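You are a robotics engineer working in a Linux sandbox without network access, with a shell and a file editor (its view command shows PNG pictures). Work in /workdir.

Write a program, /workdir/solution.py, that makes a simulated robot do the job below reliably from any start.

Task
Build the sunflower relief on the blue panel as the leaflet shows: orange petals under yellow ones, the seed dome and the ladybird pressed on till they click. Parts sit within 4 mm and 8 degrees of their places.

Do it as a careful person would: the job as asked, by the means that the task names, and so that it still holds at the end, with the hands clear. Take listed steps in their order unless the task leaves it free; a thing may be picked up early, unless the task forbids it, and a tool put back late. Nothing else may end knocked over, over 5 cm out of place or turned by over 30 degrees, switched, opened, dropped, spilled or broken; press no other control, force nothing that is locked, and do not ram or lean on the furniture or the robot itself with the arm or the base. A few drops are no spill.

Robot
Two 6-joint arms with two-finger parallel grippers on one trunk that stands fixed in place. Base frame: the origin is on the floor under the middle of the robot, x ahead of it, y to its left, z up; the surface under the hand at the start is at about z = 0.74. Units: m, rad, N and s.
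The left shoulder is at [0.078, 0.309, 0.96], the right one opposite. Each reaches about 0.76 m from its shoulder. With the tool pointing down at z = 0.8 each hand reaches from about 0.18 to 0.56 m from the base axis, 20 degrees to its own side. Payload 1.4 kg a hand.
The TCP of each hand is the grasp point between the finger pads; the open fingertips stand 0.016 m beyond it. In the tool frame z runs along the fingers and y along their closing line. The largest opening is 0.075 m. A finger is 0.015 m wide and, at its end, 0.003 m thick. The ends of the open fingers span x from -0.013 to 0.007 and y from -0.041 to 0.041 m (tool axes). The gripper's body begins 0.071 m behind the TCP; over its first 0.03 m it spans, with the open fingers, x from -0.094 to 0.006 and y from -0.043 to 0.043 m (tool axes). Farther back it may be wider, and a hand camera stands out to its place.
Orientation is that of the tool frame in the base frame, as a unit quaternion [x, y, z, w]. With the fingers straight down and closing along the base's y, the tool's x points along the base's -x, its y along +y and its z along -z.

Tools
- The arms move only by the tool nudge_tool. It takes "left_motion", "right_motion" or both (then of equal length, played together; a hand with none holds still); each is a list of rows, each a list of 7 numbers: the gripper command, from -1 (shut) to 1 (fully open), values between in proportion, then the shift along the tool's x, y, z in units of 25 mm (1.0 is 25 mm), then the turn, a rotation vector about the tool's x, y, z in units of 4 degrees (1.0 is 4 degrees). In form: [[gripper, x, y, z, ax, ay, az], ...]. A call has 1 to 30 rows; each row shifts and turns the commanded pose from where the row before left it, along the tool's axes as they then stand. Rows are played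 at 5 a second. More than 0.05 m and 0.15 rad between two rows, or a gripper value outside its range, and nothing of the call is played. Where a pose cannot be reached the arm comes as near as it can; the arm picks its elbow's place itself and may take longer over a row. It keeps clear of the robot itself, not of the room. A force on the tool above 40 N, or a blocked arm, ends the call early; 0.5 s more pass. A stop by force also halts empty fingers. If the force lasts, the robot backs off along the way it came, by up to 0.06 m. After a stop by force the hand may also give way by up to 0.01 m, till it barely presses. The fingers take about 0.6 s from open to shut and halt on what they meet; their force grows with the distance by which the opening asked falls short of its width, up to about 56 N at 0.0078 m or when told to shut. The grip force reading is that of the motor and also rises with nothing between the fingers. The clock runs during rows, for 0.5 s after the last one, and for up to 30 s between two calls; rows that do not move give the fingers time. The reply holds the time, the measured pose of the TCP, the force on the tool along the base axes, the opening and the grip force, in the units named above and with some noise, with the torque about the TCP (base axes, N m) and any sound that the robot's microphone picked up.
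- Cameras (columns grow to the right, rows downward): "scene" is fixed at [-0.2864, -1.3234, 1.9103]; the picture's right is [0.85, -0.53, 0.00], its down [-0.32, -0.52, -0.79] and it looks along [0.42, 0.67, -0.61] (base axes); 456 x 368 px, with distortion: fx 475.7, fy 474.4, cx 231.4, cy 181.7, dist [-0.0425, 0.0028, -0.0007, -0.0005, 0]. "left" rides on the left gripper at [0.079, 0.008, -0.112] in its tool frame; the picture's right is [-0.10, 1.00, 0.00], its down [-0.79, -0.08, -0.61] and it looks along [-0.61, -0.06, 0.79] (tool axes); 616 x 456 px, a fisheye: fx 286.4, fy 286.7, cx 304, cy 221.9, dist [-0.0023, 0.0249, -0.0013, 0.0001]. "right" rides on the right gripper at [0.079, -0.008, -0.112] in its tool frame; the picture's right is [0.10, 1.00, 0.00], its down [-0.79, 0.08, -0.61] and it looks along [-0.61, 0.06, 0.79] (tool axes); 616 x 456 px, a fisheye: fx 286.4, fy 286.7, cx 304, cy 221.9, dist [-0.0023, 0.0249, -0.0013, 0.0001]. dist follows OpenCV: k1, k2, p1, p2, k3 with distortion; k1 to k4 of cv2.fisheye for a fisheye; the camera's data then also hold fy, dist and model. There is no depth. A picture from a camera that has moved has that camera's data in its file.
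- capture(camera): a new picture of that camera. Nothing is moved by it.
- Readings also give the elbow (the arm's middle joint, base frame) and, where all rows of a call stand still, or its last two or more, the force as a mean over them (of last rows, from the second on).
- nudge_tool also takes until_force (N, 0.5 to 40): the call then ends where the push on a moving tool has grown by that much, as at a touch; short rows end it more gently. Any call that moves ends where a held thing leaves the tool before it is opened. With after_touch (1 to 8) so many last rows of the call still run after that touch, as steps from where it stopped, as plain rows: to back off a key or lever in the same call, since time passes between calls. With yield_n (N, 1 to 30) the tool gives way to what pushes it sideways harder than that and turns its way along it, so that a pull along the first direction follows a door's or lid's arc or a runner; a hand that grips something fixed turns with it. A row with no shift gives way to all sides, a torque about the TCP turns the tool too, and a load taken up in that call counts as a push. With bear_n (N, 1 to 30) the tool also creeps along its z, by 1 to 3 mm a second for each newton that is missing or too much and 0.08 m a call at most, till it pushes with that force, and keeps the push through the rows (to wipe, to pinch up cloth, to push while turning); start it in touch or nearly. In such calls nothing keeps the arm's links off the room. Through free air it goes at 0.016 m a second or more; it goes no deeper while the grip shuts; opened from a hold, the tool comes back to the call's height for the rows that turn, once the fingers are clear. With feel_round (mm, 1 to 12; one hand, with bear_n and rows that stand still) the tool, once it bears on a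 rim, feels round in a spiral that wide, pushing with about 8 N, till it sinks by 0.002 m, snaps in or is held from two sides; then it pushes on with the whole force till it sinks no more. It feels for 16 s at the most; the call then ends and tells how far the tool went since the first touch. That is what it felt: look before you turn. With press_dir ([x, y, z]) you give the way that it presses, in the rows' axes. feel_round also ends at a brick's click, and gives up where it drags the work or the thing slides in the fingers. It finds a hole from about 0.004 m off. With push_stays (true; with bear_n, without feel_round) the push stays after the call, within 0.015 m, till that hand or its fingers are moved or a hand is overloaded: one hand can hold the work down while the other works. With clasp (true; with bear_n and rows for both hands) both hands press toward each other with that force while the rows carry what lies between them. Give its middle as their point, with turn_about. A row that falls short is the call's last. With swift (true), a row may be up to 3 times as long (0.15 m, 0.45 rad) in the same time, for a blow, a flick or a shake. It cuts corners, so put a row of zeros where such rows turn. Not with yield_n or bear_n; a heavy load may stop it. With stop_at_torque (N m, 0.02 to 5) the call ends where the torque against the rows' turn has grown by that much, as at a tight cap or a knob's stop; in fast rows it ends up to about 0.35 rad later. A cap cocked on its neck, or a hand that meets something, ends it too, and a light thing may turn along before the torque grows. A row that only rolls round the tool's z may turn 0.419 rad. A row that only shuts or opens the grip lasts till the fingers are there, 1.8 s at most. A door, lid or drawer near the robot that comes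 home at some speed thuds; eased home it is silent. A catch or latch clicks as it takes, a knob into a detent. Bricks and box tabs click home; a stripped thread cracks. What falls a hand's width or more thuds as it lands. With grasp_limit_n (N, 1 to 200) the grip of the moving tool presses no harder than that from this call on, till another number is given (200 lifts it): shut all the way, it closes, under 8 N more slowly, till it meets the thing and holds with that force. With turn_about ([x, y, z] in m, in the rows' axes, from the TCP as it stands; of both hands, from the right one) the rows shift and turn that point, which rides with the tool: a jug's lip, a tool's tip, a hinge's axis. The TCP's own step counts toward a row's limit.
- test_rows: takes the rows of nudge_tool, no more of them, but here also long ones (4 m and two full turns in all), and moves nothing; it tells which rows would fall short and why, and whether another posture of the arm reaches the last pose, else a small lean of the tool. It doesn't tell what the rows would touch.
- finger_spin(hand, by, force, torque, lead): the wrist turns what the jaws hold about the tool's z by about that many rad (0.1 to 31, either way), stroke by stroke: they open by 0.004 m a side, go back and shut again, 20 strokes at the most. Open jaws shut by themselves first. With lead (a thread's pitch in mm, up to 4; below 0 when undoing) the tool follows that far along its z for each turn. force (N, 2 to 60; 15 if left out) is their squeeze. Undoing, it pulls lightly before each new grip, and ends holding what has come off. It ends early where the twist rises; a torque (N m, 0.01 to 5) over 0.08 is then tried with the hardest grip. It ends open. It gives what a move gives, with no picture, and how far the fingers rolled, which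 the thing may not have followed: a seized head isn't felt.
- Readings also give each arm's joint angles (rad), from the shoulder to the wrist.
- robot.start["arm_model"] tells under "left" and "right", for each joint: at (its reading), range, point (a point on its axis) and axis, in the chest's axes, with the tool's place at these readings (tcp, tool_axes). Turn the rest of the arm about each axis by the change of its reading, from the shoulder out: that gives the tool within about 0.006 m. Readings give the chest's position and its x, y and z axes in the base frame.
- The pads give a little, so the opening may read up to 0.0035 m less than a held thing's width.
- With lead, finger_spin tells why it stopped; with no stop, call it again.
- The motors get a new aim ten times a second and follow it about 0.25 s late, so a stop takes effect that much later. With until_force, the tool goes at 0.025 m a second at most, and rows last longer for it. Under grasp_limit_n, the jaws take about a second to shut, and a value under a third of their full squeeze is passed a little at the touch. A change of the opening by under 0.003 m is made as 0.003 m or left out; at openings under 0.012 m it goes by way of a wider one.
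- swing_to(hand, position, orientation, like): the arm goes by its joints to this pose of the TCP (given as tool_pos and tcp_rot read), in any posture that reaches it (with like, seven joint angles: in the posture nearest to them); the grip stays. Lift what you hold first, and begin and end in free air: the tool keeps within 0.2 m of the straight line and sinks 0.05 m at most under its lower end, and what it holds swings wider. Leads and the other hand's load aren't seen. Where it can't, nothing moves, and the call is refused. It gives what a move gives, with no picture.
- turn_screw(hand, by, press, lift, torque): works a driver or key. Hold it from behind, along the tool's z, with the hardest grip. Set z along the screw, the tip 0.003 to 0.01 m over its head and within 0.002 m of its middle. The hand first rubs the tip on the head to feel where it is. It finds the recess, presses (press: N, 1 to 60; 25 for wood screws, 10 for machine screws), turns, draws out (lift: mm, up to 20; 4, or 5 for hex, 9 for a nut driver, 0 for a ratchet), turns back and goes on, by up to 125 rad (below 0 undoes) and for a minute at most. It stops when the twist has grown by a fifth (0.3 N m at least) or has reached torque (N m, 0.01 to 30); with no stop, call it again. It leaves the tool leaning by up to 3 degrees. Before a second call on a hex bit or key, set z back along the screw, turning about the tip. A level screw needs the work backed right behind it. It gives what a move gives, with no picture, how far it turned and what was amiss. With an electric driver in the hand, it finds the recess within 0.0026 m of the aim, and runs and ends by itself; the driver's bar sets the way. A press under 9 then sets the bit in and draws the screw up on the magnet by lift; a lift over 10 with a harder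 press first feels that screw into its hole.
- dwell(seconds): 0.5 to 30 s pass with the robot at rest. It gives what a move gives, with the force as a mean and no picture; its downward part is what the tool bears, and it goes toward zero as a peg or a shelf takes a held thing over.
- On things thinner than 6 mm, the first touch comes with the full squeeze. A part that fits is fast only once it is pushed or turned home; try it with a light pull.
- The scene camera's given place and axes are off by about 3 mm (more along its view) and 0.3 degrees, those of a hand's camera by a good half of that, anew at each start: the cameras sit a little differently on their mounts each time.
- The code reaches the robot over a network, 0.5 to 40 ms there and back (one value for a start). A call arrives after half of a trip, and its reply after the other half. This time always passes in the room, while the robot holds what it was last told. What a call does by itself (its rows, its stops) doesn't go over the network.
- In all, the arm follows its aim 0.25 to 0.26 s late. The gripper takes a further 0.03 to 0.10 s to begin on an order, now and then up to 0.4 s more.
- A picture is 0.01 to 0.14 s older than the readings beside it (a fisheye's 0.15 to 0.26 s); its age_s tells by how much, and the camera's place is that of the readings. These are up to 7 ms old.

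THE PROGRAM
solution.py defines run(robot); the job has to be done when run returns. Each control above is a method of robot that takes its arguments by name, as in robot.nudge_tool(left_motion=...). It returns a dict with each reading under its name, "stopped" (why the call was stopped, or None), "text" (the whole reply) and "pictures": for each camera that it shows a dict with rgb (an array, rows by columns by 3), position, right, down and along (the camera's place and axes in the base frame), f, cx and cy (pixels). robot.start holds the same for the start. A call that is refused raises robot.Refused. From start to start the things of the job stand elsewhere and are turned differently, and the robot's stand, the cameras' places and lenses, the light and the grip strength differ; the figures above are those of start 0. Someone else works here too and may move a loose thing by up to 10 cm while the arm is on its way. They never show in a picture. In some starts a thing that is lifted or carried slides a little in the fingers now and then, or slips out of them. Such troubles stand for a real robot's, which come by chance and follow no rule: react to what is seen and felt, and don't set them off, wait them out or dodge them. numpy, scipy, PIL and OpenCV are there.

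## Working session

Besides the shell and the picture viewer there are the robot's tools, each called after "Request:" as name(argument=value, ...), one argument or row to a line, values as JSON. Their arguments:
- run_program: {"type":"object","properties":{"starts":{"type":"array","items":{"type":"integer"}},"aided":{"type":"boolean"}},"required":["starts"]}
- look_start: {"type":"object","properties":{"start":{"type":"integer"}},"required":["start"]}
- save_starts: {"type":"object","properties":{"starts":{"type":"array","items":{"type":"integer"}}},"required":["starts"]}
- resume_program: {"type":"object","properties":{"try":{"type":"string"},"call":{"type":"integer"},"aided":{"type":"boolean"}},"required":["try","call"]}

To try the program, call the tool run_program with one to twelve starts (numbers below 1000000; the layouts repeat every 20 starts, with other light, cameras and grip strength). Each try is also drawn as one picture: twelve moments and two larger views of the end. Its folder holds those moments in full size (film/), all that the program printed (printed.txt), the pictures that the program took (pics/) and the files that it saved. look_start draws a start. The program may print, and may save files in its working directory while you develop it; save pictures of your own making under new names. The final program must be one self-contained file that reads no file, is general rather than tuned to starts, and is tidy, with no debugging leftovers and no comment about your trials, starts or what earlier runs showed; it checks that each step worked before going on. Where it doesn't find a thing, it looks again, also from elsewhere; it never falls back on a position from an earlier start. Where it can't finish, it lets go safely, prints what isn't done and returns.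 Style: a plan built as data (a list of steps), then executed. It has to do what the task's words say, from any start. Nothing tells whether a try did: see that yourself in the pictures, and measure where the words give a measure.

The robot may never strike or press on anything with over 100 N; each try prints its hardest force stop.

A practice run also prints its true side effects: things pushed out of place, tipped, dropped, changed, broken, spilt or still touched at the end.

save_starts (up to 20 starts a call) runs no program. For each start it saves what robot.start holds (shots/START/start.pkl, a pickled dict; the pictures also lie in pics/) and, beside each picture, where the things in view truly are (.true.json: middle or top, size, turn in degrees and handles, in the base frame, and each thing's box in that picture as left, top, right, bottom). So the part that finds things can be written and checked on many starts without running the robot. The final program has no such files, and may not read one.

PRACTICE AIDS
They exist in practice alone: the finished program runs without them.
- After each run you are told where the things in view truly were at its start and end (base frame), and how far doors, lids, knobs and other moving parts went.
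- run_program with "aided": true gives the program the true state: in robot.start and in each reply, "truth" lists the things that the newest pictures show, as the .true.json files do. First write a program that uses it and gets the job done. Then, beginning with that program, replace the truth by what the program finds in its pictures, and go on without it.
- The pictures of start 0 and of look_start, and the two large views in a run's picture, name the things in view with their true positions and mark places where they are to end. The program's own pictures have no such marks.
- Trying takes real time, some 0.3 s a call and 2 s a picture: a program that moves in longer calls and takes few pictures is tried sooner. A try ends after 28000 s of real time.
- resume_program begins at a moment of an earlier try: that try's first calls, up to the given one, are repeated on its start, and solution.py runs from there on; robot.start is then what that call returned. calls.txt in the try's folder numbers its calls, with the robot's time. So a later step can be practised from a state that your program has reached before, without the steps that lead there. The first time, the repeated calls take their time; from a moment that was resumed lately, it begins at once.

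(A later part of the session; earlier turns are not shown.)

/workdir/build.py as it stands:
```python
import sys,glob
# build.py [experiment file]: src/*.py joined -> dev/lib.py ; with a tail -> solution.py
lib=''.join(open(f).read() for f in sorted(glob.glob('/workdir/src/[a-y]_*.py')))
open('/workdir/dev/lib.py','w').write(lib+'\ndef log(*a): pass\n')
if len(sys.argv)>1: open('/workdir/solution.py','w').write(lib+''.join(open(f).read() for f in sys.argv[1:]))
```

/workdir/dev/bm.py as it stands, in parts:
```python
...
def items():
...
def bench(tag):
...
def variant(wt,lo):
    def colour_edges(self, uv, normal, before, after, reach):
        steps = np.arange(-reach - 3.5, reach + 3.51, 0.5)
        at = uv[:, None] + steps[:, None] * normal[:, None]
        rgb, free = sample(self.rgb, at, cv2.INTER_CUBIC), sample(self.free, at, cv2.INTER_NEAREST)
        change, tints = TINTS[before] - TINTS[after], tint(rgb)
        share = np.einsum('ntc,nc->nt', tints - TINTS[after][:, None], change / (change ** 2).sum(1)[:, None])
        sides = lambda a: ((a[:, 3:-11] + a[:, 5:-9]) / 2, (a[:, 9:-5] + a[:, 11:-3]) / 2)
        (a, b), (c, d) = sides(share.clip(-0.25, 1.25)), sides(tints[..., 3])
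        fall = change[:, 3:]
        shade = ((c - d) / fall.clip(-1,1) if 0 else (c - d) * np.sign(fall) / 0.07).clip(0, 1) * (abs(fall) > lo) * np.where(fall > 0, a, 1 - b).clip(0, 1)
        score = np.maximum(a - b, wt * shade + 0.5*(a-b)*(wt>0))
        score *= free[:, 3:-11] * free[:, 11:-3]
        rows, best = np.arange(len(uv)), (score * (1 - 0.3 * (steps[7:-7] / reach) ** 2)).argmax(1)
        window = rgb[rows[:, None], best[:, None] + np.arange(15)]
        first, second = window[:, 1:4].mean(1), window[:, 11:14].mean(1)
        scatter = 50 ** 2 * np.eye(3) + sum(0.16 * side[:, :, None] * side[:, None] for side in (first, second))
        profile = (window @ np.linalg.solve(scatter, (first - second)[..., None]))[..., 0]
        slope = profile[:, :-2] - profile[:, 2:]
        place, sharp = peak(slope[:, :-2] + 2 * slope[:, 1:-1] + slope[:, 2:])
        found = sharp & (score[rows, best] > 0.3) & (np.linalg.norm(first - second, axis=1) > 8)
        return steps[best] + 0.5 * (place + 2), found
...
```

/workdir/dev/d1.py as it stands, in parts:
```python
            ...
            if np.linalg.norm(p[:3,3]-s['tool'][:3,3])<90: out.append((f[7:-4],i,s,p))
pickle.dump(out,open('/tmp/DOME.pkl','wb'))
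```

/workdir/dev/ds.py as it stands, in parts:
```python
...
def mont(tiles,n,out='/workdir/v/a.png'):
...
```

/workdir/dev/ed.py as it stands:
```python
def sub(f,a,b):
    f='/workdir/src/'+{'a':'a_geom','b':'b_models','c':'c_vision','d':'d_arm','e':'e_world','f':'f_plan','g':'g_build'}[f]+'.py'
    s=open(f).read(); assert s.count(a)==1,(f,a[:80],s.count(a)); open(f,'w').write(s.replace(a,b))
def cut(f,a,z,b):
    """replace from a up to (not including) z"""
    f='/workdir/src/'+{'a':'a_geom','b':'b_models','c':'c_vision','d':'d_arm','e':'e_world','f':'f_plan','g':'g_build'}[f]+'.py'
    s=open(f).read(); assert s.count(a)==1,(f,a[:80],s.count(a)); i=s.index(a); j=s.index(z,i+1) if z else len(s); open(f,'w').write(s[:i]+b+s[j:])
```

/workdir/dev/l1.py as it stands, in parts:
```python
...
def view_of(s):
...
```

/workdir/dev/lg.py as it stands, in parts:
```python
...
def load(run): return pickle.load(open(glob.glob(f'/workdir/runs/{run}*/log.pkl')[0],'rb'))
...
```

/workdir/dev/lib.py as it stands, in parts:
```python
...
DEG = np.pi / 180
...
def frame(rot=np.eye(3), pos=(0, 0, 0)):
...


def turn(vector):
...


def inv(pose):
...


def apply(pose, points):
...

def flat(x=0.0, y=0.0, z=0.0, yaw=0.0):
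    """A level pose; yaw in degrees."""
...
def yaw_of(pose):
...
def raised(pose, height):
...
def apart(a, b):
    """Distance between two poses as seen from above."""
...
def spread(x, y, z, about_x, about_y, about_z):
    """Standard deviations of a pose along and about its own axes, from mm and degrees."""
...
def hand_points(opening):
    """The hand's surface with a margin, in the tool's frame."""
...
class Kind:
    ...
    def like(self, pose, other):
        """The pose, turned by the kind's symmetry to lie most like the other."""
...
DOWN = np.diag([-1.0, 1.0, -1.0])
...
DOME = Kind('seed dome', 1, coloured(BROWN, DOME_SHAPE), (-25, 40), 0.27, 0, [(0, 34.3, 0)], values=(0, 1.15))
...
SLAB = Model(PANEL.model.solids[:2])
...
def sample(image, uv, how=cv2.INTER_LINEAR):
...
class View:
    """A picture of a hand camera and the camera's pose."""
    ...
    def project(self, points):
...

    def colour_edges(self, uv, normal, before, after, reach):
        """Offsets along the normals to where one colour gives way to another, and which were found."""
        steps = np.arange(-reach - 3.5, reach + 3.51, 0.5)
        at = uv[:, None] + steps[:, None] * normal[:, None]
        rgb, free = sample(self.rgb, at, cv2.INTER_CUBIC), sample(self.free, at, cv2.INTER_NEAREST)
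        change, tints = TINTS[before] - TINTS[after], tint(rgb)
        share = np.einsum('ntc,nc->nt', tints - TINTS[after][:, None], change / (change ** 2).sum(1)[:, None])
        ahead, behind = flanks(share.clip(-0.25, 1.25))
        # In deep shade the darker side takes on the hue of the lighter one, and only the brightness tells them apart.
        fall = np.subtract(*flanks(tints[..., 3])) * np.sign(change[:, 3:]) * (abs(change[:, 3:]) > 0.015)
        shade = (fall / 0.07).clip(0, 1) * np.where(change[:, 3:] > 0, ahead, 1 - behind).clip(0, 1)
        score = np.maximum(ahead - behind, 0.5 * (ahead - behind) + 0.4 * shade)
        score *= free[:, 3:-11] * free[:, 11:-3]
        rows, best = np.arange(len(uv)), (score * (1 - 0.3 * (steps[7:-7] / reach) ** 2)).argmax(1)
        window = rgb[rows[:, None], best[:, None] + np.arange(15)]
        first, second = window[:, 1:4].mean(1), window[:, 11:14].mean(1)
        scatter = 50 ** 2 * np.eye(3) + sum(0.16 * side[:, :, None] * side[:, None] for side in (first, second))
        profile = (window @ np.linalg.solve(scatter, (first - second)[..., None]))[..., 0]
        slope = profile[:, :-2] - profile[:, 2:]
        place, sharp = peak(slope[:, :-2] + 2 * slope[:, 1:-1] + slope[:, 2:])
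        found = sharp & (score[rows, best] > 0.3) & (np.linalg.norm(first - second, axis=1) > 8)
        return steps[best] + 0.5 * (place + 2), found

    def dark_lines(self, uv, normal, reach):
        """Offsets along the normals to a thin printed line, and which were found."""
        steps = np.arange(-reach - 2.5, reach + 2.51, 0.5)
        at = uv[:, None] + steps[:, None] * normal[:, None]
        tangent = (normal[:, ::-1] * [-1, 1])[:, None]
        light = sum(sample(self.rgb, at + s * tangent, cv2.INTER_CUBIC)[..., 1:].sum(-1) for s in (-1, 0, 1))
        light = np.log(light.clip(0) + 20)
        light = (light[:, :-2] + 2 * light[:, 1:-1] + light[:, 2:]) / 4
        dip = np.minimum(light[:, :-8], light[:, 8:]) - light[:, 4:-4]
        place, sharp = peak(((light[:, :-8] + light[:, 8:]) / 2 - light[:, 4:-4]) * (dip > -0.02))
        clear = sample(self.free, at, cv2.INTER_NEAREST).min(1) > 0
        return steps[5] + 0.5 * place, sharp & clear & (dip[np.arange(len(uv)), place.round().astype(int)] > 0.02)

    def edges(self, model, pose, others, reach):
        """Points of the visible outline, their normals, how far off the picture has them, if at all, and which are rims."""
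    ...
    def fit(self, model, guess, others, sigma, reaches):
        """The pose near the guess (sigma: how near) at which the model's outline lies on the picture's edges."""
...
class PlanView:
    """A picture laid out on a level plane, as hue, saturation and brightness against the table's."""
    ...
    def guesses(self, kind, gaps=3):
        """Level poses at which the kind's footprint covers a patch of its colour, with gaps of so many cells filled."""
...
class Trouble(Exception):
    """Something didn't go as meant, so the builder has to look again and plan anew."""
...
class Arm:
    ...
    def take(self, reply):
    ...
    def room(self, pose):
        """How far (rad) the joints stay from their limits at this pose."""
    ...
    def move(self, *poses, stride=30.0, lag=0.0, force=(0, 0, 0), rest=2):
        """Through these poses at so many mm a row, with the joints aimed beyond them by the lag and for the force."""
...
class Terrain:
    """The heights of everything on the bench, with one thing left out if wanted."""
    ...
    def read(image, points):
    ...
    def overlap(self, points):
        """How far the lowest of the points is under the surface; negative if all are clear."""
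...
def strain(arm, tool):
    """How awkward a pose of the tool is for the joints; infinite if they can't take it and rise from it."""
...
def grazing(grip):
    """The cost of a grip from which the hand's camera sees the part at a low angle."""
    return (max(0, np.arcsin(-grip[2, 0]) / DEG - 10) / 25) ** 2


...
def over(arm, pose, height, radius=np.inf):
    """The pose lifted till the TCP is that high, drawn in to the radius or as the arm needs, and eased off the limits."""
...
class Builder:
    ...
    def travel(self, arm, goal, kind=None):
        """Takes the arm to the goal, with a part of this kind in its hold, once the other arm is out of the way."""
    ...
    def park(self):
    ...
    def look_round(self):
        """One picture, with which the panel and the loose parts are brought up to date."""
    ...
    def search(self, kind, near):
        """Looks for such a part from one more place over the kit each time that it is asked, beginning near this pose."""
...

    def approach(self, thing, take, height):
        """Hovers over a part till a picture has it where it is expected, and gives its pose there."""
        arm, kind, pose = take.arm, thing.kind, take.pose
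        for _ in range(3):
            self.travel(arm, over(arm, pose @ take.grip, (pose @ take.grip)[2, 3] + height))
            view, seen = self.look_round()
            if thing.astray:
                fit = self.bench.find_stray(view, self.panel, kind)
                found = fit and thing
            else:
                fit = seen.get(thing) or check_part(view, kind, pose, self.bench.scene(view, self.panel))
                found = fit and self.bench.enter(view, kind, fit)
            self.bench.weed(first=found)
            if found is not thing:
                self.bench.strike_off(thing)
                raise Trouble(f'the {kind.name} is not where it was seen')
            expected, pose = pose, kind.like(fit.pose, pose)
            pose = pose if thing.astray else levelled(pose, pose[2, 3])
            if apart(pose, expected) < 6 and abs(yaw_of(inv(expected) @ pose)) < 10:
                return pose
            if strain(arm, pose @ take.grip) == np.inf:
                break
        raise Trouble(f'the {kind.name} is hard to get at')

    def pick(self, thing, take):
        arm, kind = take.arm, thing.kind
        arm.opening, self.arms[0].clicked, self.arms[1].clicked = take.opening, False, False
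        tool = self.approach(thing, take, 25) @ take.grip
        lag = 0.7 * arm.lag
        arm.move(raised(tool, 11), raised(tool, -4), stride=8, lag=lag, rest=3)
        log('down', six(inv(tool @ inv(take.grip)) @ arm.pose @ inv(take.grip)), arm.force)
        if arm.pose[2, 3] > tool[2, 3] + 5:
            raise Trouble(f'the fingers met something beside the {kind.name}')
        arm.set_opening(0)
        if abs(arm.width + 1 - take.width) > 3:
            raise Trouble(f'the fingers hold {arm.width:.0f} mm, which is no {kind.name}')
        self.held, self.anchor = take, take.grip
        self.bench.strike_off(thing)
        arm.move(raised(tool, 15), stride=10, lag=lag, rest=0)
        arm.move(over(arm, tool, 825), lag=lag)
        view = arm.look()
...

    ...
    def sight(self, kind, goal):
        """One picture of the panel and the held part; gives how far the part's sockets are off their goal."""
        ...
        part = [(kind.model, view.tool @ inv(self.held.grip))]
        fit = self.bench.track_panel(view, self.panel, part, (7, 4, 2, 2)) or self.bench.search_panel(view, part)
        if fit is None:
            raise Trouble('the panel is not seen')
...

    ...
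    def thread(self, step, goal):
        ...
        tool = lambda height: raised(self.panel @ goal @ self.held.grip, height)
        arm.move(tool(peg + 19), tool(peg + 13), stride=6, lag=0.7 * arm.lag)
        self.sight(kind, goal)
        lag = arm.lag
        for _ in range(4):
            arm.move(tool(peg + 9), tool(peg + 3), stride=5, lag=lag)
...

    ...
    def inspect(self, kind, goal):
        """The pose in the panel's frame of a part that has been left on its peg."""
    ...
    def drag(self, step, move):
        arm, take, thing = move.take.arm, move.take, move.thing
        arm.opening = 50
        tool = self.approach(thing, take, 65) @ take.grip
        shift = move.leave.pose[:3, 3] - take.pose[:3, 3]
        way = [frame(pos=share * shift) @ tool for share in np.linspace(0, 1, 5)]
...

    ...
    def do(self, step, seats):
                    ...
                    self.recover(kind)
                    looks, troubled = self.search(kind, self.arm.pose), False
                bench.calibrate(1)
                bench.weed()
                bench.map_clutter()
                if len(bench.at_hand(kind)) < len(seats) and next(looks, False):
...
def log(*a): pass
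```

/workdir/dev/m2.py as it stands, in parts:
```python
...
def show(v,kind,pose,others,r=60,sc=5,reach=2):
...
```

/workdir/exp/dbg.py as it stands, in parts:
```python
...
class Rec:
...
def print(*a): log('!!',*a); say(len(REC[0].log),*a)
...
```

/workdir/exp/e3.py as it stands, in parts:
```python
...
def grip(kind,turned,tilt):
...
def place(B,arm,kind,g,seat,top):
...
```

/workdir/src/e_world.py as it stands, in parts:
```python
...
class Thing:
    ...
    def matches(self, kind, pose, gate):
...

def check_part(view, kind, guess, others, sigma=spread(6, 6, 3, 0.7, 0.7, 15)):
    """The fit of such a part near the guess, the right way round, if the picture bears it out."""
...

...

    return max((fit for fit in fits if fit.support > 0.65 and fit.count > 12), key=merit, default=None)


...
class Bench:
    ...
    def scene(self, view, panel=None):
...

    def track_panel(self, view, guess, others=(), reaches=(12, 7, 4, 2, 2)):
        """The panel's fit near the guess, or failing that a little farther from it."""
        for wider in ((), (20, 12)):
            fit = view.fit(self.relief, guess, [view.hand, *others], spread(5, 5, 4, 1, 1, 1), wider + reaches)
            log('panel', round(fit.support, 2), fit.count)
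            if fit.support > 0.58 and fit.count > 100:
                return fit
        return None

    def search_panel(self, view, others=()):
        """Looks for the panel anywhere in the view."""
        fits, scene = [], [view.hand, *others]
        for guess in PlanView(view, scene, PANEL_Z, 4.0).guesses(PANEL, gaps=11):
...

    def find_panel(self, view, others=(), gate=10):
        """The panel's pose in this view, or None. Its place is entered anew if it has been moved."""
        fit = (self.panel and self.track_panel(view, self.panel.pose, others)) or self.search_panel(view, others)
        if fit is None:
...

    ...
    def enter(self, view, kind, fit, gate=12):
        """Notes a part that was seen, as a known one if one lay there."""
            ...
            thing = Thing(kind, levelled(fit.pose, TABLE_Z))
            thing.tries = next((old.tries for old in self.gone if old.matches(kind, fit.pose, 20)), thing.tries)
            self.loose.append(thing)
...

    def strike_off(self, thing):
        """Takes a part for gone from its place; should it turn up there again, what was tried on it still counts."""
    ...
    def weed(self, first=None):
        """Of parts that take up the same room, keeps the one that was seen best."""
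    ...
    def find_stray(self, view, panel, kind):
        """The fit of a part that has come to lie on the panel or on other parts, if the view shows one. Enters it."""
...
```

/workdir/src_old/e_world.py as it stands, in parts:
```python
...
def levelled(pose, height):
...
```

View /workdir/v/a.png

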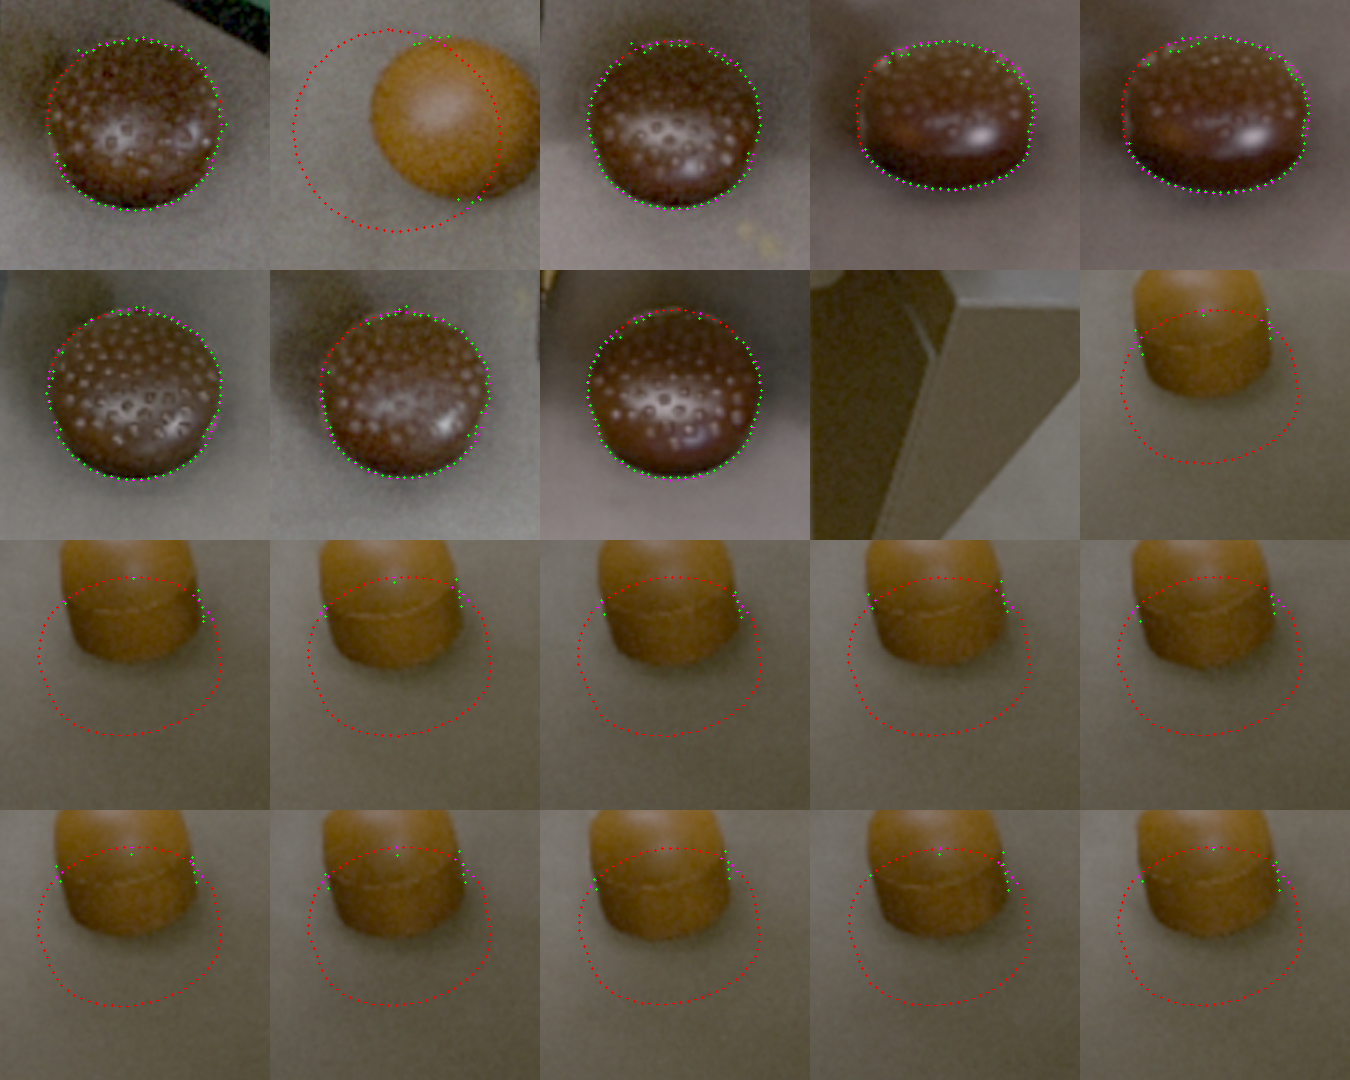

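```bash
cd /workdir/dev; export OMP_NUM_THREADS=1 OPENBLAS_NUM_THREADS=1; cat > d3.py <<'E'
from m2 import *
tiles=[]
for run,i,s,p in pickle.load(open('/tmp/DOME.pkl','rb')):
    if '2017' not in run or i>760: continue
    v=view_of(s); o=[v.hand,(SLAB,s['bpanel'])]
    f=v.fit(DOME.model,p,o,spread(6,6,3,.7,.7,15),(7,4,2,2))
    tiles.append(show(v,DOME,f.pose,o,r=45,sc=5))
    pts,normal,off,found,_=v.edges(DOME.model,f.pose,o,2); uv=v.project(apply(f.pose,pts))
    if i==734:
      for q,n,fo in list(zip(uv,normal,found))[::4]:
        c=sample(cv2.GaussianBlur(v.rgb,(3,3),0),(q+np.array([-3,3])[:,None]*n)[None])[0]; print((q-uv.mean(0)).round(),c.round().ravel(),fo)
mont(tiles,3)
E
python d3.py
```

```text
[-16.  20.] [28. 20.  9. 20. 15.  8.] False
[-24.  15.] [23. 13.  3. 31. 26. 19.] True
[-30.   7.] [18.  9.  2. 24. 20. 11.] True
[-30.  -3.] [ 9.  2.  0. 20. 15.  9.] True
[-28. -13.] [ 4.  1.  0. 12.  8.  4.] True
[-21. -19.] [ 3.  0.  0. 12.  9.  4.] False
[-11. -22.] [ 3.  0.  0. 12. 10.  4.] False
[ -1. -23.] [ 2.  0.  0. 12.  8.  3.] False
[  9. -22.] [ 2.  1.  0. 13. 10.  5.] True
[ 19. -19.] [ 2.  0.  0. 15. 11.  6.] False
[ 27. -13.] [ 5.  2.  1. 20. 16. 10.] True
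[30. -4.] [12.  5.  0. 25. 21. 13.] True
[30.  7.] [20. 10.  2. 30. 25. 17.] True
[25. 15.] [23. 16.  6. 36. 31. 24.] True
[17. 21.] [26. 18.  7. 30. 26. 18.] True
[ 7. 23.] [31. 22. 13. 16. 13.  7.] False
[-3. 24.] [31. 23. 13. 19. 14.  4.] False
[-12.  22.] [31. 22. 11. 14. 10.  2.] False
```

View /workdir/v/a.png

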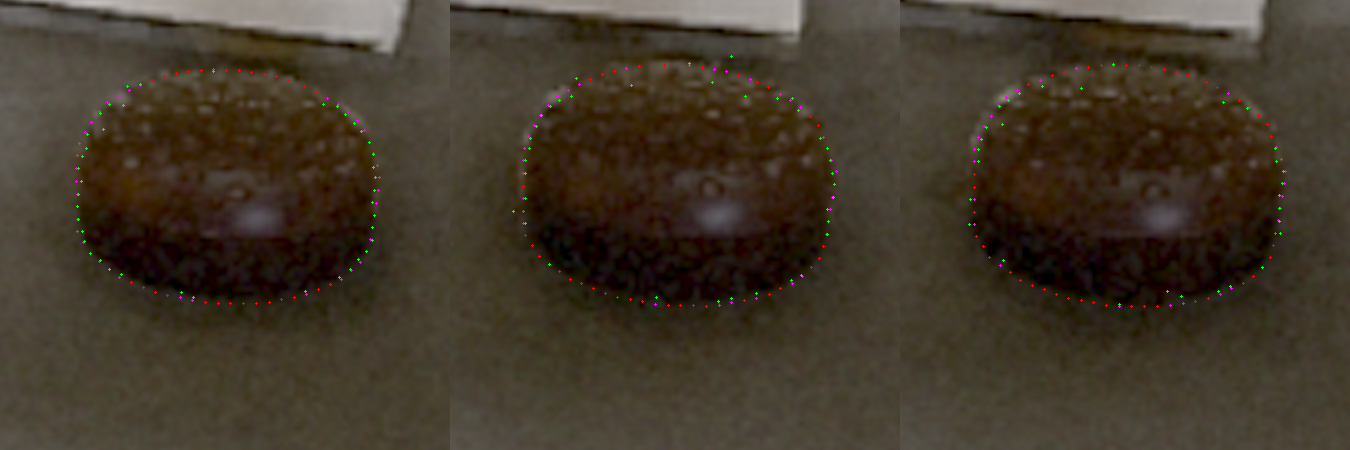

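```bash
cd /workdir/dev; export OMP_NUM_THREADS=1 OPENBLAS_NUM_THREADS=1; rm /tmp/BM.pkl; cat > bm2.py <<'E'
from bm import *
import inspect,textwrap
src=textwrap.dedent(inspect.getsource(View.colour_edges))
D=pickle.load(open('/tmp/DOME.pkl','rb'))
def variant(level,top,tang):
    s=src
    if tang: s=s.replace("rgb, free = sample(self.rgb, at, cv2.INTER_CUBIC),",f"tangent=(normal[:, ::-1] * [-1, 1])[:, None]\n    rgb, free = sum(sample(self.rgb, at+k*tangent, cv2.INTER_CUBIC) for k in (-{tang},0,{tang}))/3,")
    s=s.replace("    change, tints =",f"    rgb=rgb*({level}/rgb.sum(-1).mean(1).clip({level}/{top},{level}))[:,None,None]\n    change, tints =")
    g=dict(vars(lib)); exec(s,g); View.colour_edges=g['colour_edges']
for a in sys.argv[1:]:
    variant(*eval(a)); bench(a); out=[]
    for run,i,s,p in D:
        v=view_of(s); o=[v.hand,(SLAB,s['bpanel'])]
        if '020' in run or i==301: 
            fs=[v.fit(DOME.model,raised(h,740),o,spread(6,6,3,.7,.7,15),(7,4,2,2)).support for h in PlanView(v,o,745,2.).guesses(DOME) if apart(h,p)<40]
            if fs: out.append('x%.2f'%max(fs))
        else: out.append('%.2f'%v.fit(DOME.model,p,o,spread(6,6,3,.7,.7,15),(7,4,2,2)).support)
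    print(*out,flush=True)
E
python -c "import bm"; (python bm2.py 100,1,0 100,4,0 > /tmp/o1 & python bm2.py 100,1,1 100,4,1 > /tmp/o2; wait); cat /tmp/o1 /tmp/o2
```

```text
100,1,0
  stem          n  10 support p5/p50 0.68 0.95  <.65:  1  flipped p50/p95 0.00 0.00  repeat p50/p90 0.17 1.66  z -1.8+-2.5
  leaf          n  18 support p5/p50 0.90 0.97  <.65:  0  flipped p50/p95 0.15 0.18  repeat p50/p90 0.18 0.32  z -0.2+-1.1
  orange petal  n 132 support p5/p50 0.86 0.96  <.65:  0  flipped p50/p95 0.68 0.73  repeat p50/p90 0.51 1.24  z 1.6+-1.7
  yellow petal  n 119 support p5/p50 0.85 0.95  <.65:  0  flipped p50/p95 0.69 0.73  repeat p50/p90 0.49 1.44  z 1.2+-1.3
  seed ring     n  10 support p5/p50 0.79 0.94  <.65:  0  flipped p50/p95 0.00 0.00  repeat p50/p90 0.23 0.37  z -0.2+-1.3
  seed dome     n  11 support p5/p50 0.48 0.71  <.65:  2  flipped p50/p95 0.00 0.00  repeat p50/p90 0.49 2.45  z -1.7+-0.6
  ladybird      n  15 support p5/p50 0.48 0.83  <.65:  2  flipped p50/p95 0.69 0.83  repeat p50/p90 0.45 0.68  z 0.2+-0.7
  panel         n  50 support p5/p50 0.73 0.84  <.65:  1  flipped p50/p95 0.00 0.00  repeat p50/p90 0.00 0.00  z 0.3+-1.2
0.70 x0.33 0.79 0.70 0.67 0.76 0.75 0.81 x0.40 x0.37 x0.38 x0.37 x0.27 x0.25 x0.33 x0.32 x0.37 x0.25 x0.31 0.52 0.43 0.28 1.00 0.97 0.71
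100,4,0
  stem          n  10 support p5/p50 0.68 0.95  <.65:  1  flipped p50/p95 0.00 0.00  repeat p50/p90 0.18 1.66  z -1.8+-2.6
  leaf          n  18 support p5/p50 0.90 0.96  <.65:  0  flipped p50/p95 0.15 0.20  repeat p50/p90 0.20 0.31  z -0.2+-1.1
  orange petal  n 132 support p5/p50 0.87 0.96  <.65:  0  flipped p50/p95 0.69 0.74  repeat p50/p90 0.52 1.27  z 1.6+-1.7
  yellow petal  n 119 support p5/p50 0.85 0.95  <.65:  0  flipped p50/p95 0.69 0.73  repeat p50/p90 0.48 1.45  z 1.2+-1.3
  seed ring     n  10 support p5/p50 0.80 0.94  <.65:  0  flipped p50/p95 0.00 0.00  repeat p50/p90 0.19 0.51  z -0.2+-1.4
  seed dome     n  12 support p5/p50 0.51 0.76  <.65:  2  flipped p50/p95 0.00 0.00  repeat p50/p90 0.55 2.47  z -1.7+-0.6
  ladybird      n  15 support p5/p50 0.48 0.83  <.65:  2  flipped p50/p95 0.68 0.82  repeat p50/p90 0.49 0.63  z 0.3+-0.7
  panel         n  50 support p5/p50 0.73 0.84  <.65:  1  flipped p50/p95 0.00 0.00  repeat p50/p90 0.00 0.00  z 0.3+-1.2
0.76 x0.32 0.82 0.69 0.75 0.82 0.78 0.90 x0.35 x0.37 x0.39 x0.35 x0.27 x0.32 x0.37 x0.32 x0.35 x0.29 x0.33 0.67 0.50 0.51 1.00 0.97 0.75
100,1,1
  stem          n  10 support p5/p50 0.68 0.95  <.65:  1  flipped p50/p95 0.00 0.00  repeat p50/p90 0.18 1.55  z -1.7+-2.6
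  leaf          n  18 support p5/p50 0.90 0.97  <.65:  0  flipped p50/p95 0.15 0.20  repeat p50/p90 0.16 0.36  z -0.2+-1.1
  orange petal  n 132 support p5/p50 0.87 0.97  <.65:  0  flipped p50/p95 0.69 0.73  repeat p50/p90 0.54 1.19  z 1.6+-1.8
  yellow petal  n 119 support p5/p50 0.84 0.95  <.65:  0  flipped p50/p95 0.69 0.73  repeat p50/p90 0.45 1.42  z 1.2+-1.3
  seed ring     n  10 support p5/p50 0.85 0.99  <.65:  0  flipped p50/p95 0.00 0.00  repeat p50/p90 0.19 0.37  z -0.2+-1.4
  seed dome     n  11 support p5/p50 0.44 0.73  <.65:  2  flipped p50/p95 0.00 0.00  repeat p50/p90 0.49 2.22  z -1.7+-0.6
  ladybird      n  15 support p5/p50 0.48 0.79  <.65:  2  flipped p50/p95 0.66 0.80  repeat p50/p90 0.32 0.64  z 0.2+-0.7
  panel         n  50 support p5/p50 0.74 0.85  <.65:  1  flipped p50/p95 0.00 0.00  repeat p50/p90 0.00 0.00  z 0.3+-1.2
0.73 x0.35 0.80 0.67 0.68 0.77 0.77 0.79 x0.34 x0.40 x0.34 x0.37 x0.33 x0.27 x0.37 x0.33 x0.33 x0.27 x0.33 0.46 0.41 0.32 1.00 0.97 0.70
100,4,1
  stem          n  10 support p5/p50 0.69 0.95  <.65:  1  flipped p50/p95 0.00 0.00  repeat p50/p90 0.18 1.59  z -1.7+-2.6
  leaf          n  18 support p5/p50 0.90 0.97  <.65:  0  flipped p50/p95 0.13 0.20  repeat p50/p90 0.18 0.34  z -0.2+-1.1
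  orange petal  n 132 support p5/p50 0.86 0.97  <.65:  0  flipped p50/p95 0.69 0.73  repeat p50/p90 0.50 1.13  z 1.6+-1.8
  yellow petal  n 119 support p5/p50 0.84 0.95  <.65:  0  flipped p50/p95 0.69 0.73  repeat p50/p90 0.45 1.40  z 1.2+-1.3
  seed ring     n  10 support p5/p50 0.86 0.98  <.65:  0  flipped p50/p95 0.00 0.00  repeat p50/p90 0.17 0.40  z -0.2+-1.4
  seed dome     n  12 support p5/p50 0.61 0.77  <.65:  2  flipped p50/p95 0.00 0.00  repeat p50/p90 0.55 2.08  z -1.8+-0.6
  ladybird      n  14 support p5/p50 0.63 0.83  <.65:  1  flipped p50/p95 0.67 0.80  repeat p50/p90 0.40 0.64  z 0.3+-0.7
  panel         n  50 support p5/p50 0.74 0.85  <.65:  1  flipped p50/p95 0.00 0.00  repeat p50/p90 0.00 0.00  z 0.3+-1.2
0.77 x0.33 0.79 0.70 0.70 0.82 0.78 0.89 x0.35 x0.38 x0.36 x0.37 x0.33 x0.37 x0.35 x0.33 x0.33 x0.25 x0.33 0.72 0.61 0.61 1.00 0.97 0.76
```

```bash
cd /workdir/dev; export OMP_NUM_THREADS=1; grep -n "^TILTED" -A2 ../src/b_models.py; cat > st.py <<'E'
import glob,re,sys,pickle,numpy as np
from collections import defaultdict
R=defaultdict(list); E=defaultdict(list)
for f in sorted(sum((glob.glob(f'/workdir/runs/{a}_*/log.txt') for a in sys.argv[1:]),[])):
    txt=open(f).read(); L=None
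    for blk in re.split(r'\n(?=\d+ ==)',txt):
        m=re.match(r'(\d+) == (.*) seat (\w+) (\d+) (\S+) (\S+)',blk)
        if not m or ' miss ' not in blk: continue
        k=m[2].split()[-1]; row=(blk.count(' miss '),blk.count(' feel '),'!! the' in blk,blk.count(' press 4 '))
        R[k if k in('ring','dome','ladybird','stem','leaf') else 'petal', int(m[4])%8 if k!='petal' else (int(m[4])%8,)].append(row)
        if k=='petal': E[m[2][:1],min(int(float(m[6])/.3),7)].append(row)
for D in (R,E):
  for k in sorted(D,key=str):
    r=np.array(D[k],float); print(k,len(r),'sights %.1f feel %.2f feel>1 %.2f trouble %.2f press %.2f'%(r[:,0].mean(),(r[:,1]>0).mean(),(r[:,1]>1).mean(),r[:,2].mean(),r[:,3].mean()))
E
python st.py 019 020 023 024
```

```text
245:TILTED = [fingertip_at(turn([0, -tilt * DEG, 0]) @ DOWN, np.zeros(3), 5) for tilt in (0, -10, -20, -30, 10, 20, 30, 40)]
246-
247-PETAL_SHAPE = plate(((-40, 4.24), (-27, 8.74), (-14, 13.18), (-7, 14.69), (0, 15.41), (7, 15), (14, 13.55),
('dome', 0) 17 sights 4.6 feel 0.06 feel>1 0.00 trouble 0.00 press 1.00
('dome', 1) 1 sights 6.0 feel 0.00 feel>1 0.00 trouble 0.00 press 1.00
('dome', 3) 2 sights 6.0 feel 0.00 feel>1 0.00 trouble 0.00 press 1.00
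('dome', 5) 2 sights 5.5 feel 0.00 feel>1 0.00 trouble 0.00 press 1.00
('dome', 6) 2 sights 3.5 feel 0.00 feel>1 0.00 trouble 0.00 press 1.00
('ladybird', 0) 15 sights 4.7 feel 0.07 feel>1 0.00 trouble 0.00 press 1.00
('ladybird', 4) 7 sights 4.7 feel 0.14 feel>1 0.00 trouble 0.00 press 1.00
('ladybird', 6) 2 sights 3.5 feel 0.00 feel>1 0.00 trouble 0.00 press 1.00
('leaf', 0) 39 sights 4.5 feel 0.00 feel>1 0.00 trouble 0.00 press 0.00
('leaf', 1) 5 sights 4.6 feel 0.00 feel>1 0.00 trouble 0.00 press 0.00
('leaf', 2) 2 sights 6.0 feel 0.00 feel>1 0.00 trouble 0.00 press 0.00
('leaf', 3) 1 sights 4.0 feel 0.00 feel>1 0.00 trouble 0.00 press 0.00
('leaf', 4) 4 sights 5.5 feel 0.25 feel>1 0.00 trouble 0.00 press 0.00
('leaf', 6) 1 sights 21.0 feel 1.00 feel>1 1.00 trouble 0.00 press 0.00
('leaf', 7) 4 sights 1.2 feel 0.00 feel>1 0.00 trouble 1.00 press 0.00
('petal', (0,)) 88 sights 4.8 feel 0.27 feel>1 0.01 trouble 0.00 press 0.01
('petal', (1,)) 11 sights 5.6 feel 0.18 feel>1 0.00 trouble 0.00 press 0.00
('petal', (2,)) 4 sights 6.0 feel 0.25 feel>1 0.00 trouble 0.00 press 0.00
('petal', (3,)) 2 sights 6.0 feel 0.00 feel>1 0.00 trouble 0.00 press 0.00
('petal', (4,)) 75 sights 5.1 feel 0.32 feel>1 0.00 trouble 0.00 press 0.01
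('petal', (5,)) 85 sights 5.4 feel 0.24 feel>1 0.05 trouble 0.01 press 0.00
('petal', (6,)) 37 sights 5.2 feel 0.19 feel>1 0.05 trouble 0.00 press 0.00
('petal', (7,)) 5 sights 12.2 feel 0.80 feel>1 0.40 trouble 0.40 press 0.00
('ring', 0) 19 sights 6.1 feel 0.21 feel>1 0.05 trouble 0.00 press 0.00
('ring', 3) 1 sights 3.0 feel 0.00 feel>1 0.00 trouble 0.00 press 0.00
('ring', 4) 1 sights 5.0 feel 0.00 feel>1 0.00 trouble 0.00 press 0.00
('ring', 5) 1 sights 5.0 feel 0.00 feel>1 0.00 trouble 0.00 press 0.00
('ring', 6) 2 sights 5.5 feel 0.00 feel>1 0.00 trouble 0.00 press 0.00
('stem', 0) 16 sights 3.8 feel 0.00 feel>1 0.00 trouble 0.00 press 0.19
('stem', 1) 4 sights 3.8 feel 0.00 feel>1 0.00 trouble 0.00 press 0.25
('stem', 2) 3 sights 5.0 feel 0.00 feel>1 0.00 trouble 0.00 press 0.00
('stem', 4) 1 sights 5.0 feel 0.00 feel>1 0.00 trouble 0.00 press 1.00
('stem', 5) 2 sights 4.5 feel 0.00 feel>1 0.00 trouble 0.00 press 0.00
('o', 0) 58 sights 5.1 feel 0.28 feel>1 0.00 trouble 0.00 press 0.00
('o', 1) 65 sights 4.9 feel 0.18 feel>1 0.02 trouble 0.02 press 0.00
('o', 2) 19 sights 6.9 feel 0.42 feel>1 0.16 trouble 0.00 press 0.00
('o', 3) 10 sights 4.9 feel 0.20 feel>1 0.00 trouble 0.00 press 0.00
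('o', 4) 1 sights 6.0 feel 0.00 feel>1 0.00 trouble 0.00 press 0.00
('o', 5) 2 sights 5.0 feel 0.50 feel>1 0.00 trouble 0.00 press 0.00
('o', 6) 2 sights 15.5 feel 1.00 feel>1 0.50 trouble 0.50 press 0.00
('o', 7) 1 sights 20.0 feel 1.00 feel>1 1.00 trouble 1.00 press 0.00
('y', 0) 105 sights 4.9 feel 0.29 feel>1 0.01 trouble 0.00 press 0.02
('y', 1) 28 sights 6.0 feel 0.36 feel>1 0.07 trouble 0.00 press 0.00
('y', 2) 12 sights 4.5 feel 0.00 feel>1 0.00 trouble 0.00 press 0.00
('y', 3) 3 sights 4.0 feel 0.00 feel>1 0.00 trouble 0.00 press 0.00
('y', 4) 1 sights 3.0 feel 0.00 feel>1 0.00 trouble 0.00 press 0.00
```

```bash
cd /workdir/dev; python - <<'E'
from ed import *
# 1 edges in shade
sub('c','''    def colour_edges(self, uv, normal, before, after, reach):
        """Offsets along the normals to where one colour gives way to another, and which were found."""
        steps = np.arange(-reach - 3.5, reach + 3.51, 0.5)
        at = uv[:, None] + steps[:, None] * normal[:, None]
        rgb, free = sample(self.rgb, at, cv2.INTER_CUBIC), sample(self.free, at, cv2.INTER_NEAREST)
''','''    def profiles(self, uv, normal, steps):
        """The colours at these steps along the normals, on strips 3 px wide, and which of them are in the picture."""
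        at, tangent = uv[:, None] + steps[:, None] * normal[:, None], (normal[:, ::-1] * [-1, 1])[:, None]
        rgb = sum(sample(self.rgb, at + side * tangent, cv2.INTER_CUBIC) for side in (-1, 0, 1)) / 3
        return rgb, sample(self.free, at, cv2.INTER_NEAREST)

    def colour_edges(self, uv, normal, before, after, reach):
        """Offsets along the normals to where one colour gives way to another, and which were found."""
        steps = np.arange(-reach - 3.5, reach + 3.51, 0.5)
        rgb, free = self.profiles(uv, normal, steps)
        rgb *= 100 / rgb.sum(-1).mean(1).clip(25, 100)[:, None, None]
''')
sub('c','''        at = uv[:, None] + steps[:, None] * normal[:, None]
        tangent = (normal[:, ::-1] * [-1, 1])[:, None]
        light = sum(sample(self.rgb, at + s * tangent, cv2.INTER_CUBIC)[..., 1:].sum(-1) for s in (-1, 0, 1))
        light = np.log(light.clip(0) + 20)
''','''        rgb, free = self.profiles(uv, normal, steps)
        light = np.log(rgb[..., 1:].sum(-1).clip(0) + 7)
''')
sub('c','''        clear = sample(self.free, at, cv2.INTER_NEAREST).min(1) > 0
        return steps[5] + 0.5 * place, sharp & clear & (dip[np.arange(len(uv)), place.round().astype(int)] > 0.02)''','''        deep = dip[np.arange(len(uv)), place.round().astype(int)] > 0.02
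        return steps[5] + 0.5 * place, sharp & deep & free.all(1)''')
# 2 approach
sub('e','''def check_part(view, kind, guess, others, sigma=spread(6, 6, 3, 0.7, 0.7, 15)):''','''def check_part(view, kind, guess, others, sigma=spread(6, 6, 3, 0.7, 0.7, 15), support=0.65):''')
sub('e','''fit.support > 0.65 and fit.count > 12''','''fit.support > support and fit.count > 12''')
cut('g','''    def approach(''','''        lag = 0.7 * arm.lag
        arm.move(raised(tool, 11)''','''    def approach(self, thing, take, height):
        """Hovers over a part till a picture has it where it is expected; gives it as now entered, and the tool's pose at it."""
        arm, kind, pose = take.arm, thing.kind, take.pose
        for _ in range(3):
            self.travel(arm, over(arm, pose @ take.grip, (pose @ take.grip)[2, 3] + height))
            view, seen = self.look_round()
            if thing.astray:
                fit = self.bench.find_stray(view, self.panel, kind)
            else:
                fit = next((fit for other, fit in seen.items() if other.matches(kind, pose, 25)), None)
                fit = fit or check_part(view, kind, pose, self.bench.scene(view, self.panel), support=0.55)
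            found = fit and (thing if thing.astray else self.bench.enter(view, kind, fit))
            if found is not thing:
                self.bench.strike_off(thing)
            if not found:
                raise Trouble(f'the {kind.name} is not where it was seen')
            self.bench.weed(first=found)
            thing, expected, pose = found, pose, kind.like(fit.pose, pose)
            pose = pose if thing.astray else levelled(pose, pose[2, 3])
            if apart(pose, expected) < 6 and abs(yaw_of(inv(expected) @ pose)) < 10:
                return thing, pose @ take.grip
            if strain(arm, pose @ take.grip) == np.inf:
                break
        raise Trouble(f'the {kind.name} is hard to get at')

    def pick(self, thing, take):
        arm, kind = take.arm, thing.kind
        arm.opening, self.arms[0].clicked, self.arms[1].clicked = take.opening, False, False
        thing, tool = self.approach(thing, take, 25)
''')
sub('g','''        arm, take, thing = move.take.arm, move.take, move.thing
        arm.opening = 50
        tool = self.approach(thing, take, 65) @ take.grip
''','''        arm, take = move.take.arm, move.take
        arm.opening = 50
        thing, tool = self.approach(move.thing, take, 65)
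''')
sub('e','''old.matches(kind, fit.pose, 20)), thing.tries)''','''old.matches(kind, fit.pose, 25)), thing.tries)''')
# 3 tracker
cut('e',"    def track_panel(","    def search_panel(",'''    def track_panel(self, view, guess, others=(), reaches=(12, 7, 4, 2, 2)):
        fit = view.fit(self.relief, guess, [view.hand, *others], spread(5, 5, 4, 1, 1, 1), reaches)
        log('panel', round(fit.support, 2), fit.count)
        return fit if fit.support > 0.58 and fit.count > 100 else None

    def follow_panel(self, view, guess, others=()):
        """The panel's fit at the guess, else round about it, for the play in the wrist shifts the picture."""
        around = (flat(x, y) @ guess for x, y in ((0, 0), (10, 0), (-10, 0), (0, 10), (0, -10)))
        fits = (self.track_panel(view, start, others, (20, 12, 7, 4, 2, 2)) for start in around)
        return self.track_panel(view, guess, others) or next(filter(None, fits), None)

''')
sub('e','''self.panel and self.track_panel(view, self.panel.pose, others)''','''self.panel and self.follow_panel(view, self.panel.pose, others)''')
sub('g','''        fit = self.bench.track_panel(view, self.panel, part, (7, 4, 2, 2)) or self.bench.search_panel(view, part)
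''','''        fit = self.bench.follow_panel(view, self.panel, part) or self.bench.search_panel(view, part)
''')
# 4 thread
sub('g','''        arm.move(tool(peg + 19), tool(peg + 13), stride=6, lag=0.7 * arm.lag)
        self.sight(kind, goal)
        lag = arm.lag
''','''        lag = 0.7 * arm.lag
        for _ in range(3):
            arm.move(tool(peg + 19), tool(peg + 13), stride=6, lag=lag)
            lag = arm.lag
            if abs(self.sight(kind, goal)[:, :2]).max() < 3.5:
                break
''')
# 5 look for the panel after trouble
sub('g','''                    looks, troubled = self.search(kind, self.arm.pose), False
''','''                    looks, troubled = self.search(kind, self.arm.pose), False
                    if self.panel is None:
                        next(self.search(kind, bench.panel.pose), False)
''')
# 6
sub('f','''    return (max(0, np.arcsin(-grip[2, 0]) / DEG - 10) / 25) ** 2''','''    return (max(0, np.arcsin(-grip[2, 0]) / DEG - 8) / 24) ** 3''')
E
cd ..; python build.py; grep -n "tries" src/e_world.py
```

```text
7:    evidence: the outline points seen of it there. tries: the moves begun on it. astray: it lies on top of other things.
11:        self.kind, self.pose, self.astray, self.evidence, self.tries = kind, pose, astray, 0, Counter()
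15:        return self.tries[way] + 0.3 * sum(self.tries.values())
104:        self.panel.tries = before.tries if before else self.panel.tries
123:            thing.tries = next((old.tries for old in self.gone if old.matches(kind, fit.pose, 25)), thing.tries)
```

```bash
cd /workdir/dev; python - <<'E'
from ed import *
sub('g','''            self.bench.weed(first=found)
            thing, expected''','''            self.bench.weed(first=found)
            found.tries = thing.tries
            thing, expected''')
import glob,re,numpy as np
# changes of the in-hand pose between the picture after the pick and the next one (the carry)
out=[]
for f in sorted(sum((glob.glob(f'/workdir/runs/{a}_*/log.txt') for a in ('019','020','023','024')),[])):
    for blk in re.split(r'\n(?=\d+ ==)',open(f).read()):
        H=re.findall(r'(\d+) hand \[(.*)\] (\S+) (\d+) (\S+)',blk)
        if len(H)>1:
            a,b=[np.array(h[1].split(),float) for h in H[:2]]
            if min(float(H[0][2]),float(H[1][2]))>.6: out.append((max(abs(b-a)[:3].max(),abs(b-a)[3:].max()/1.5),f[14:-8],blk.split('\n')[0][:40],H[0],H[1]))
print(len(out))
for o in sorted(out,reverse=True)[:12]: print(*o[1:])
E
```

```text
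600
024_start2017 772 == seed dome seat right 3 1.16 0.27  ('780', ' 3.  -0.   0.   0.1  1.1 -0.1', '0.95', '54', '33.3') ('782', '0. 0. 0. 0. 0. 0.', '1.0', '0', '33.3')
020_start13 523 == yellow petal relay left 24 0.03 1 ('530', ' 1.1 -0.1 -0.4 -0.2  0.3  0.6', '0.92', '97', '29.6') ('532', ' 0.9 -0.1 -0.2 -0.2 -3.7  1.3', '0.81', '81', '29.6')
024_start1015 559 == yellow petal seat right 8 0.05 0. ('568', ' 1.   0.2  0.  -0.1  1.3 -0.1', '0.96', '107', '29.9') ('570', ' 0.4  0.2 -0.  -0.2 -1.2  0.1', '0.92', '72', '29.9')
024_start7001 189 == orange petal relay left 24 0.02 1 ('201', '-0.4  0.1 -0.1 -0.3 -0.7 -0. ', '0.92', '91', '29.6') ('203', '-0.7 -0.  -0.1 -0.2 -3.1 -1.3', '0.82', '77', '29.6')
019_start5 478 == yellow petal seat right 8 0.03 0. ('487', '0.9 0.1 0.1 0.2 0.8 0.2', '0.95', '99', '29.6') ('489', ' 0.2 -0.   0.1  0.  -1.6  0.5', '0.9', '66', '29.6')
024_start4019 565 == seed dome seat right 3 0.28 0.24  ('573', ' 1.6 -0.2 -0.2  0.1  0.3  0.2', '1.0', '60', '33.4') ('576', '0. 0. 0. 0. 0. 0.', '1.0', '0', '33.4')
023_start14 471 == yellow petal seat right 8 0.02 0. ('479', ' 2.7  0.  -0.3  0.3  0.5 -0.4', '0.84', '89', '29.4') ('481', ' 1.9  0.  -0.3  0.3 -1.9 -0.4', '0.84', '67', '29.4')
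020_start13 482 == yellow petal seat right 8 0.02 0. ('491', ' 0.2  0.1  0.1  0.2  0.  -0. ', '0.8', '81', '29.6') ('493', '-0.3  0.   0.2  0.2 -2.4  0.2', '0.93', '63', '29.6')
020_start8 96 == leaf seat right 8 0.06 0.05 [ 490. ('103', ' 1.9  0.1 -0.5  0.4  0.6 -0.2', '0.96', '108', '40.6') ('106', ' 1.7 -0.  -0.2  0.4 -1.7 -0.2', '0.98', '86', '40.6')
020_start16 301 == leaf seat left 29 0.18 8.42 [323. ('308', ' 1.6  0.1 -1.6 -0.4  0.5  0.1', '0.86', '92', '40.8') ('310', ' 1.5  0.2 -0.9 -0.8 -1.7  0.3', '0.92', '77', '40.8')
024_start7001 490 == yellow petal seat right 8 0.02 0. ('500', ' 0.5 -0.1  0.2  0.5  0.3 -0. ', '0.92', '93', '29.6') ('502', '-0.3 -0.1  0.4  0.2 -1.8 -0.1', '0.84', '66', '29.6')
023_start11 476 == yellow petal seat right 8 0.05 0. ('486', '-1.8 -0.   0.8 -0.   0.6 -0.2', '0.97', '102', '29.8') ('488', '-2.4  0.1  0.7 -0.1 -1.5 -0.1', '0.8', '61', '29.8')
```

```bash
cd /workdir; cat > exp/e10.py <<'E'

# end views for the truth of ring, dome and ladybird
BUILDERS=[]; _init=Builder.__init__
def _init2(s,r): _init(s,r); BUILDERS[:]=[s]
Builder.__init__=_init2; _job=job
def job(robot):
    _job(robot); b=BUILDERS[0]; arm=b.arms[0]; P=b.bench.panel.pose
    for at,look in (((-48,-60),-60),((30,0),0)):
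        for pitch in (0,15,30):
            tool=P@flat(*at,108,look)@frame(turn([0,-pitch*DEG,0])@DOWN,[60,0,0])
            if arm.room(tool)>.05 and Terrain(b.bench).overlap(apply(tool,hand_points(75)))<-10:
                try: b.travel(arm,tool); arm.look()
                except Trouble: pass
                break
    b.park()
E
cat > exp/e11.py <<'E'

# drops: the jaws open for a moment in some carries
RNG=[]; _get=Rec.__getattr__
def _get2(s,n):
    f=_get(s,n)
    def g(**k):
        if not RNG: RNG.append(np.random.default_rng(int(s.start['right_tool_pos'][0]*1e4)))
        key=next((a for a in k if a.endswith('_motion')),None); b=BUILDERS[0] if BUILDERS else None
        if n=='nudge_tool' and b and b.held and 'bear_n' not in k and len(k[key])>=9 and k[key][0][0]==-1 and b.arm.width>8 and np.abs(np.array(k[key])[:,1:4]).max()>.5 and RNG[0].random()<DROPS:
            rows=[list(r) for r in k[key]]; i=int(RNG[0].choice([RNG[0].integers(0,len(rows)-2),len(rows)-3]))
            for r in rows[i:i+3]: r[0]=2*(b.arm.width+8)/75-1
            k[key]=rows; log('DROP',i,len(rows)); r=f(**k); return f(**{key:[[-1,0,0,0,0,0,0]]*2})
        return f(**k)
    return g
Rec.__getattr__=_get2; DROPS=.16
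E
python build.py exp/dbg.py exp/e10.py exp/e11.py
```

```text
(no output)
```

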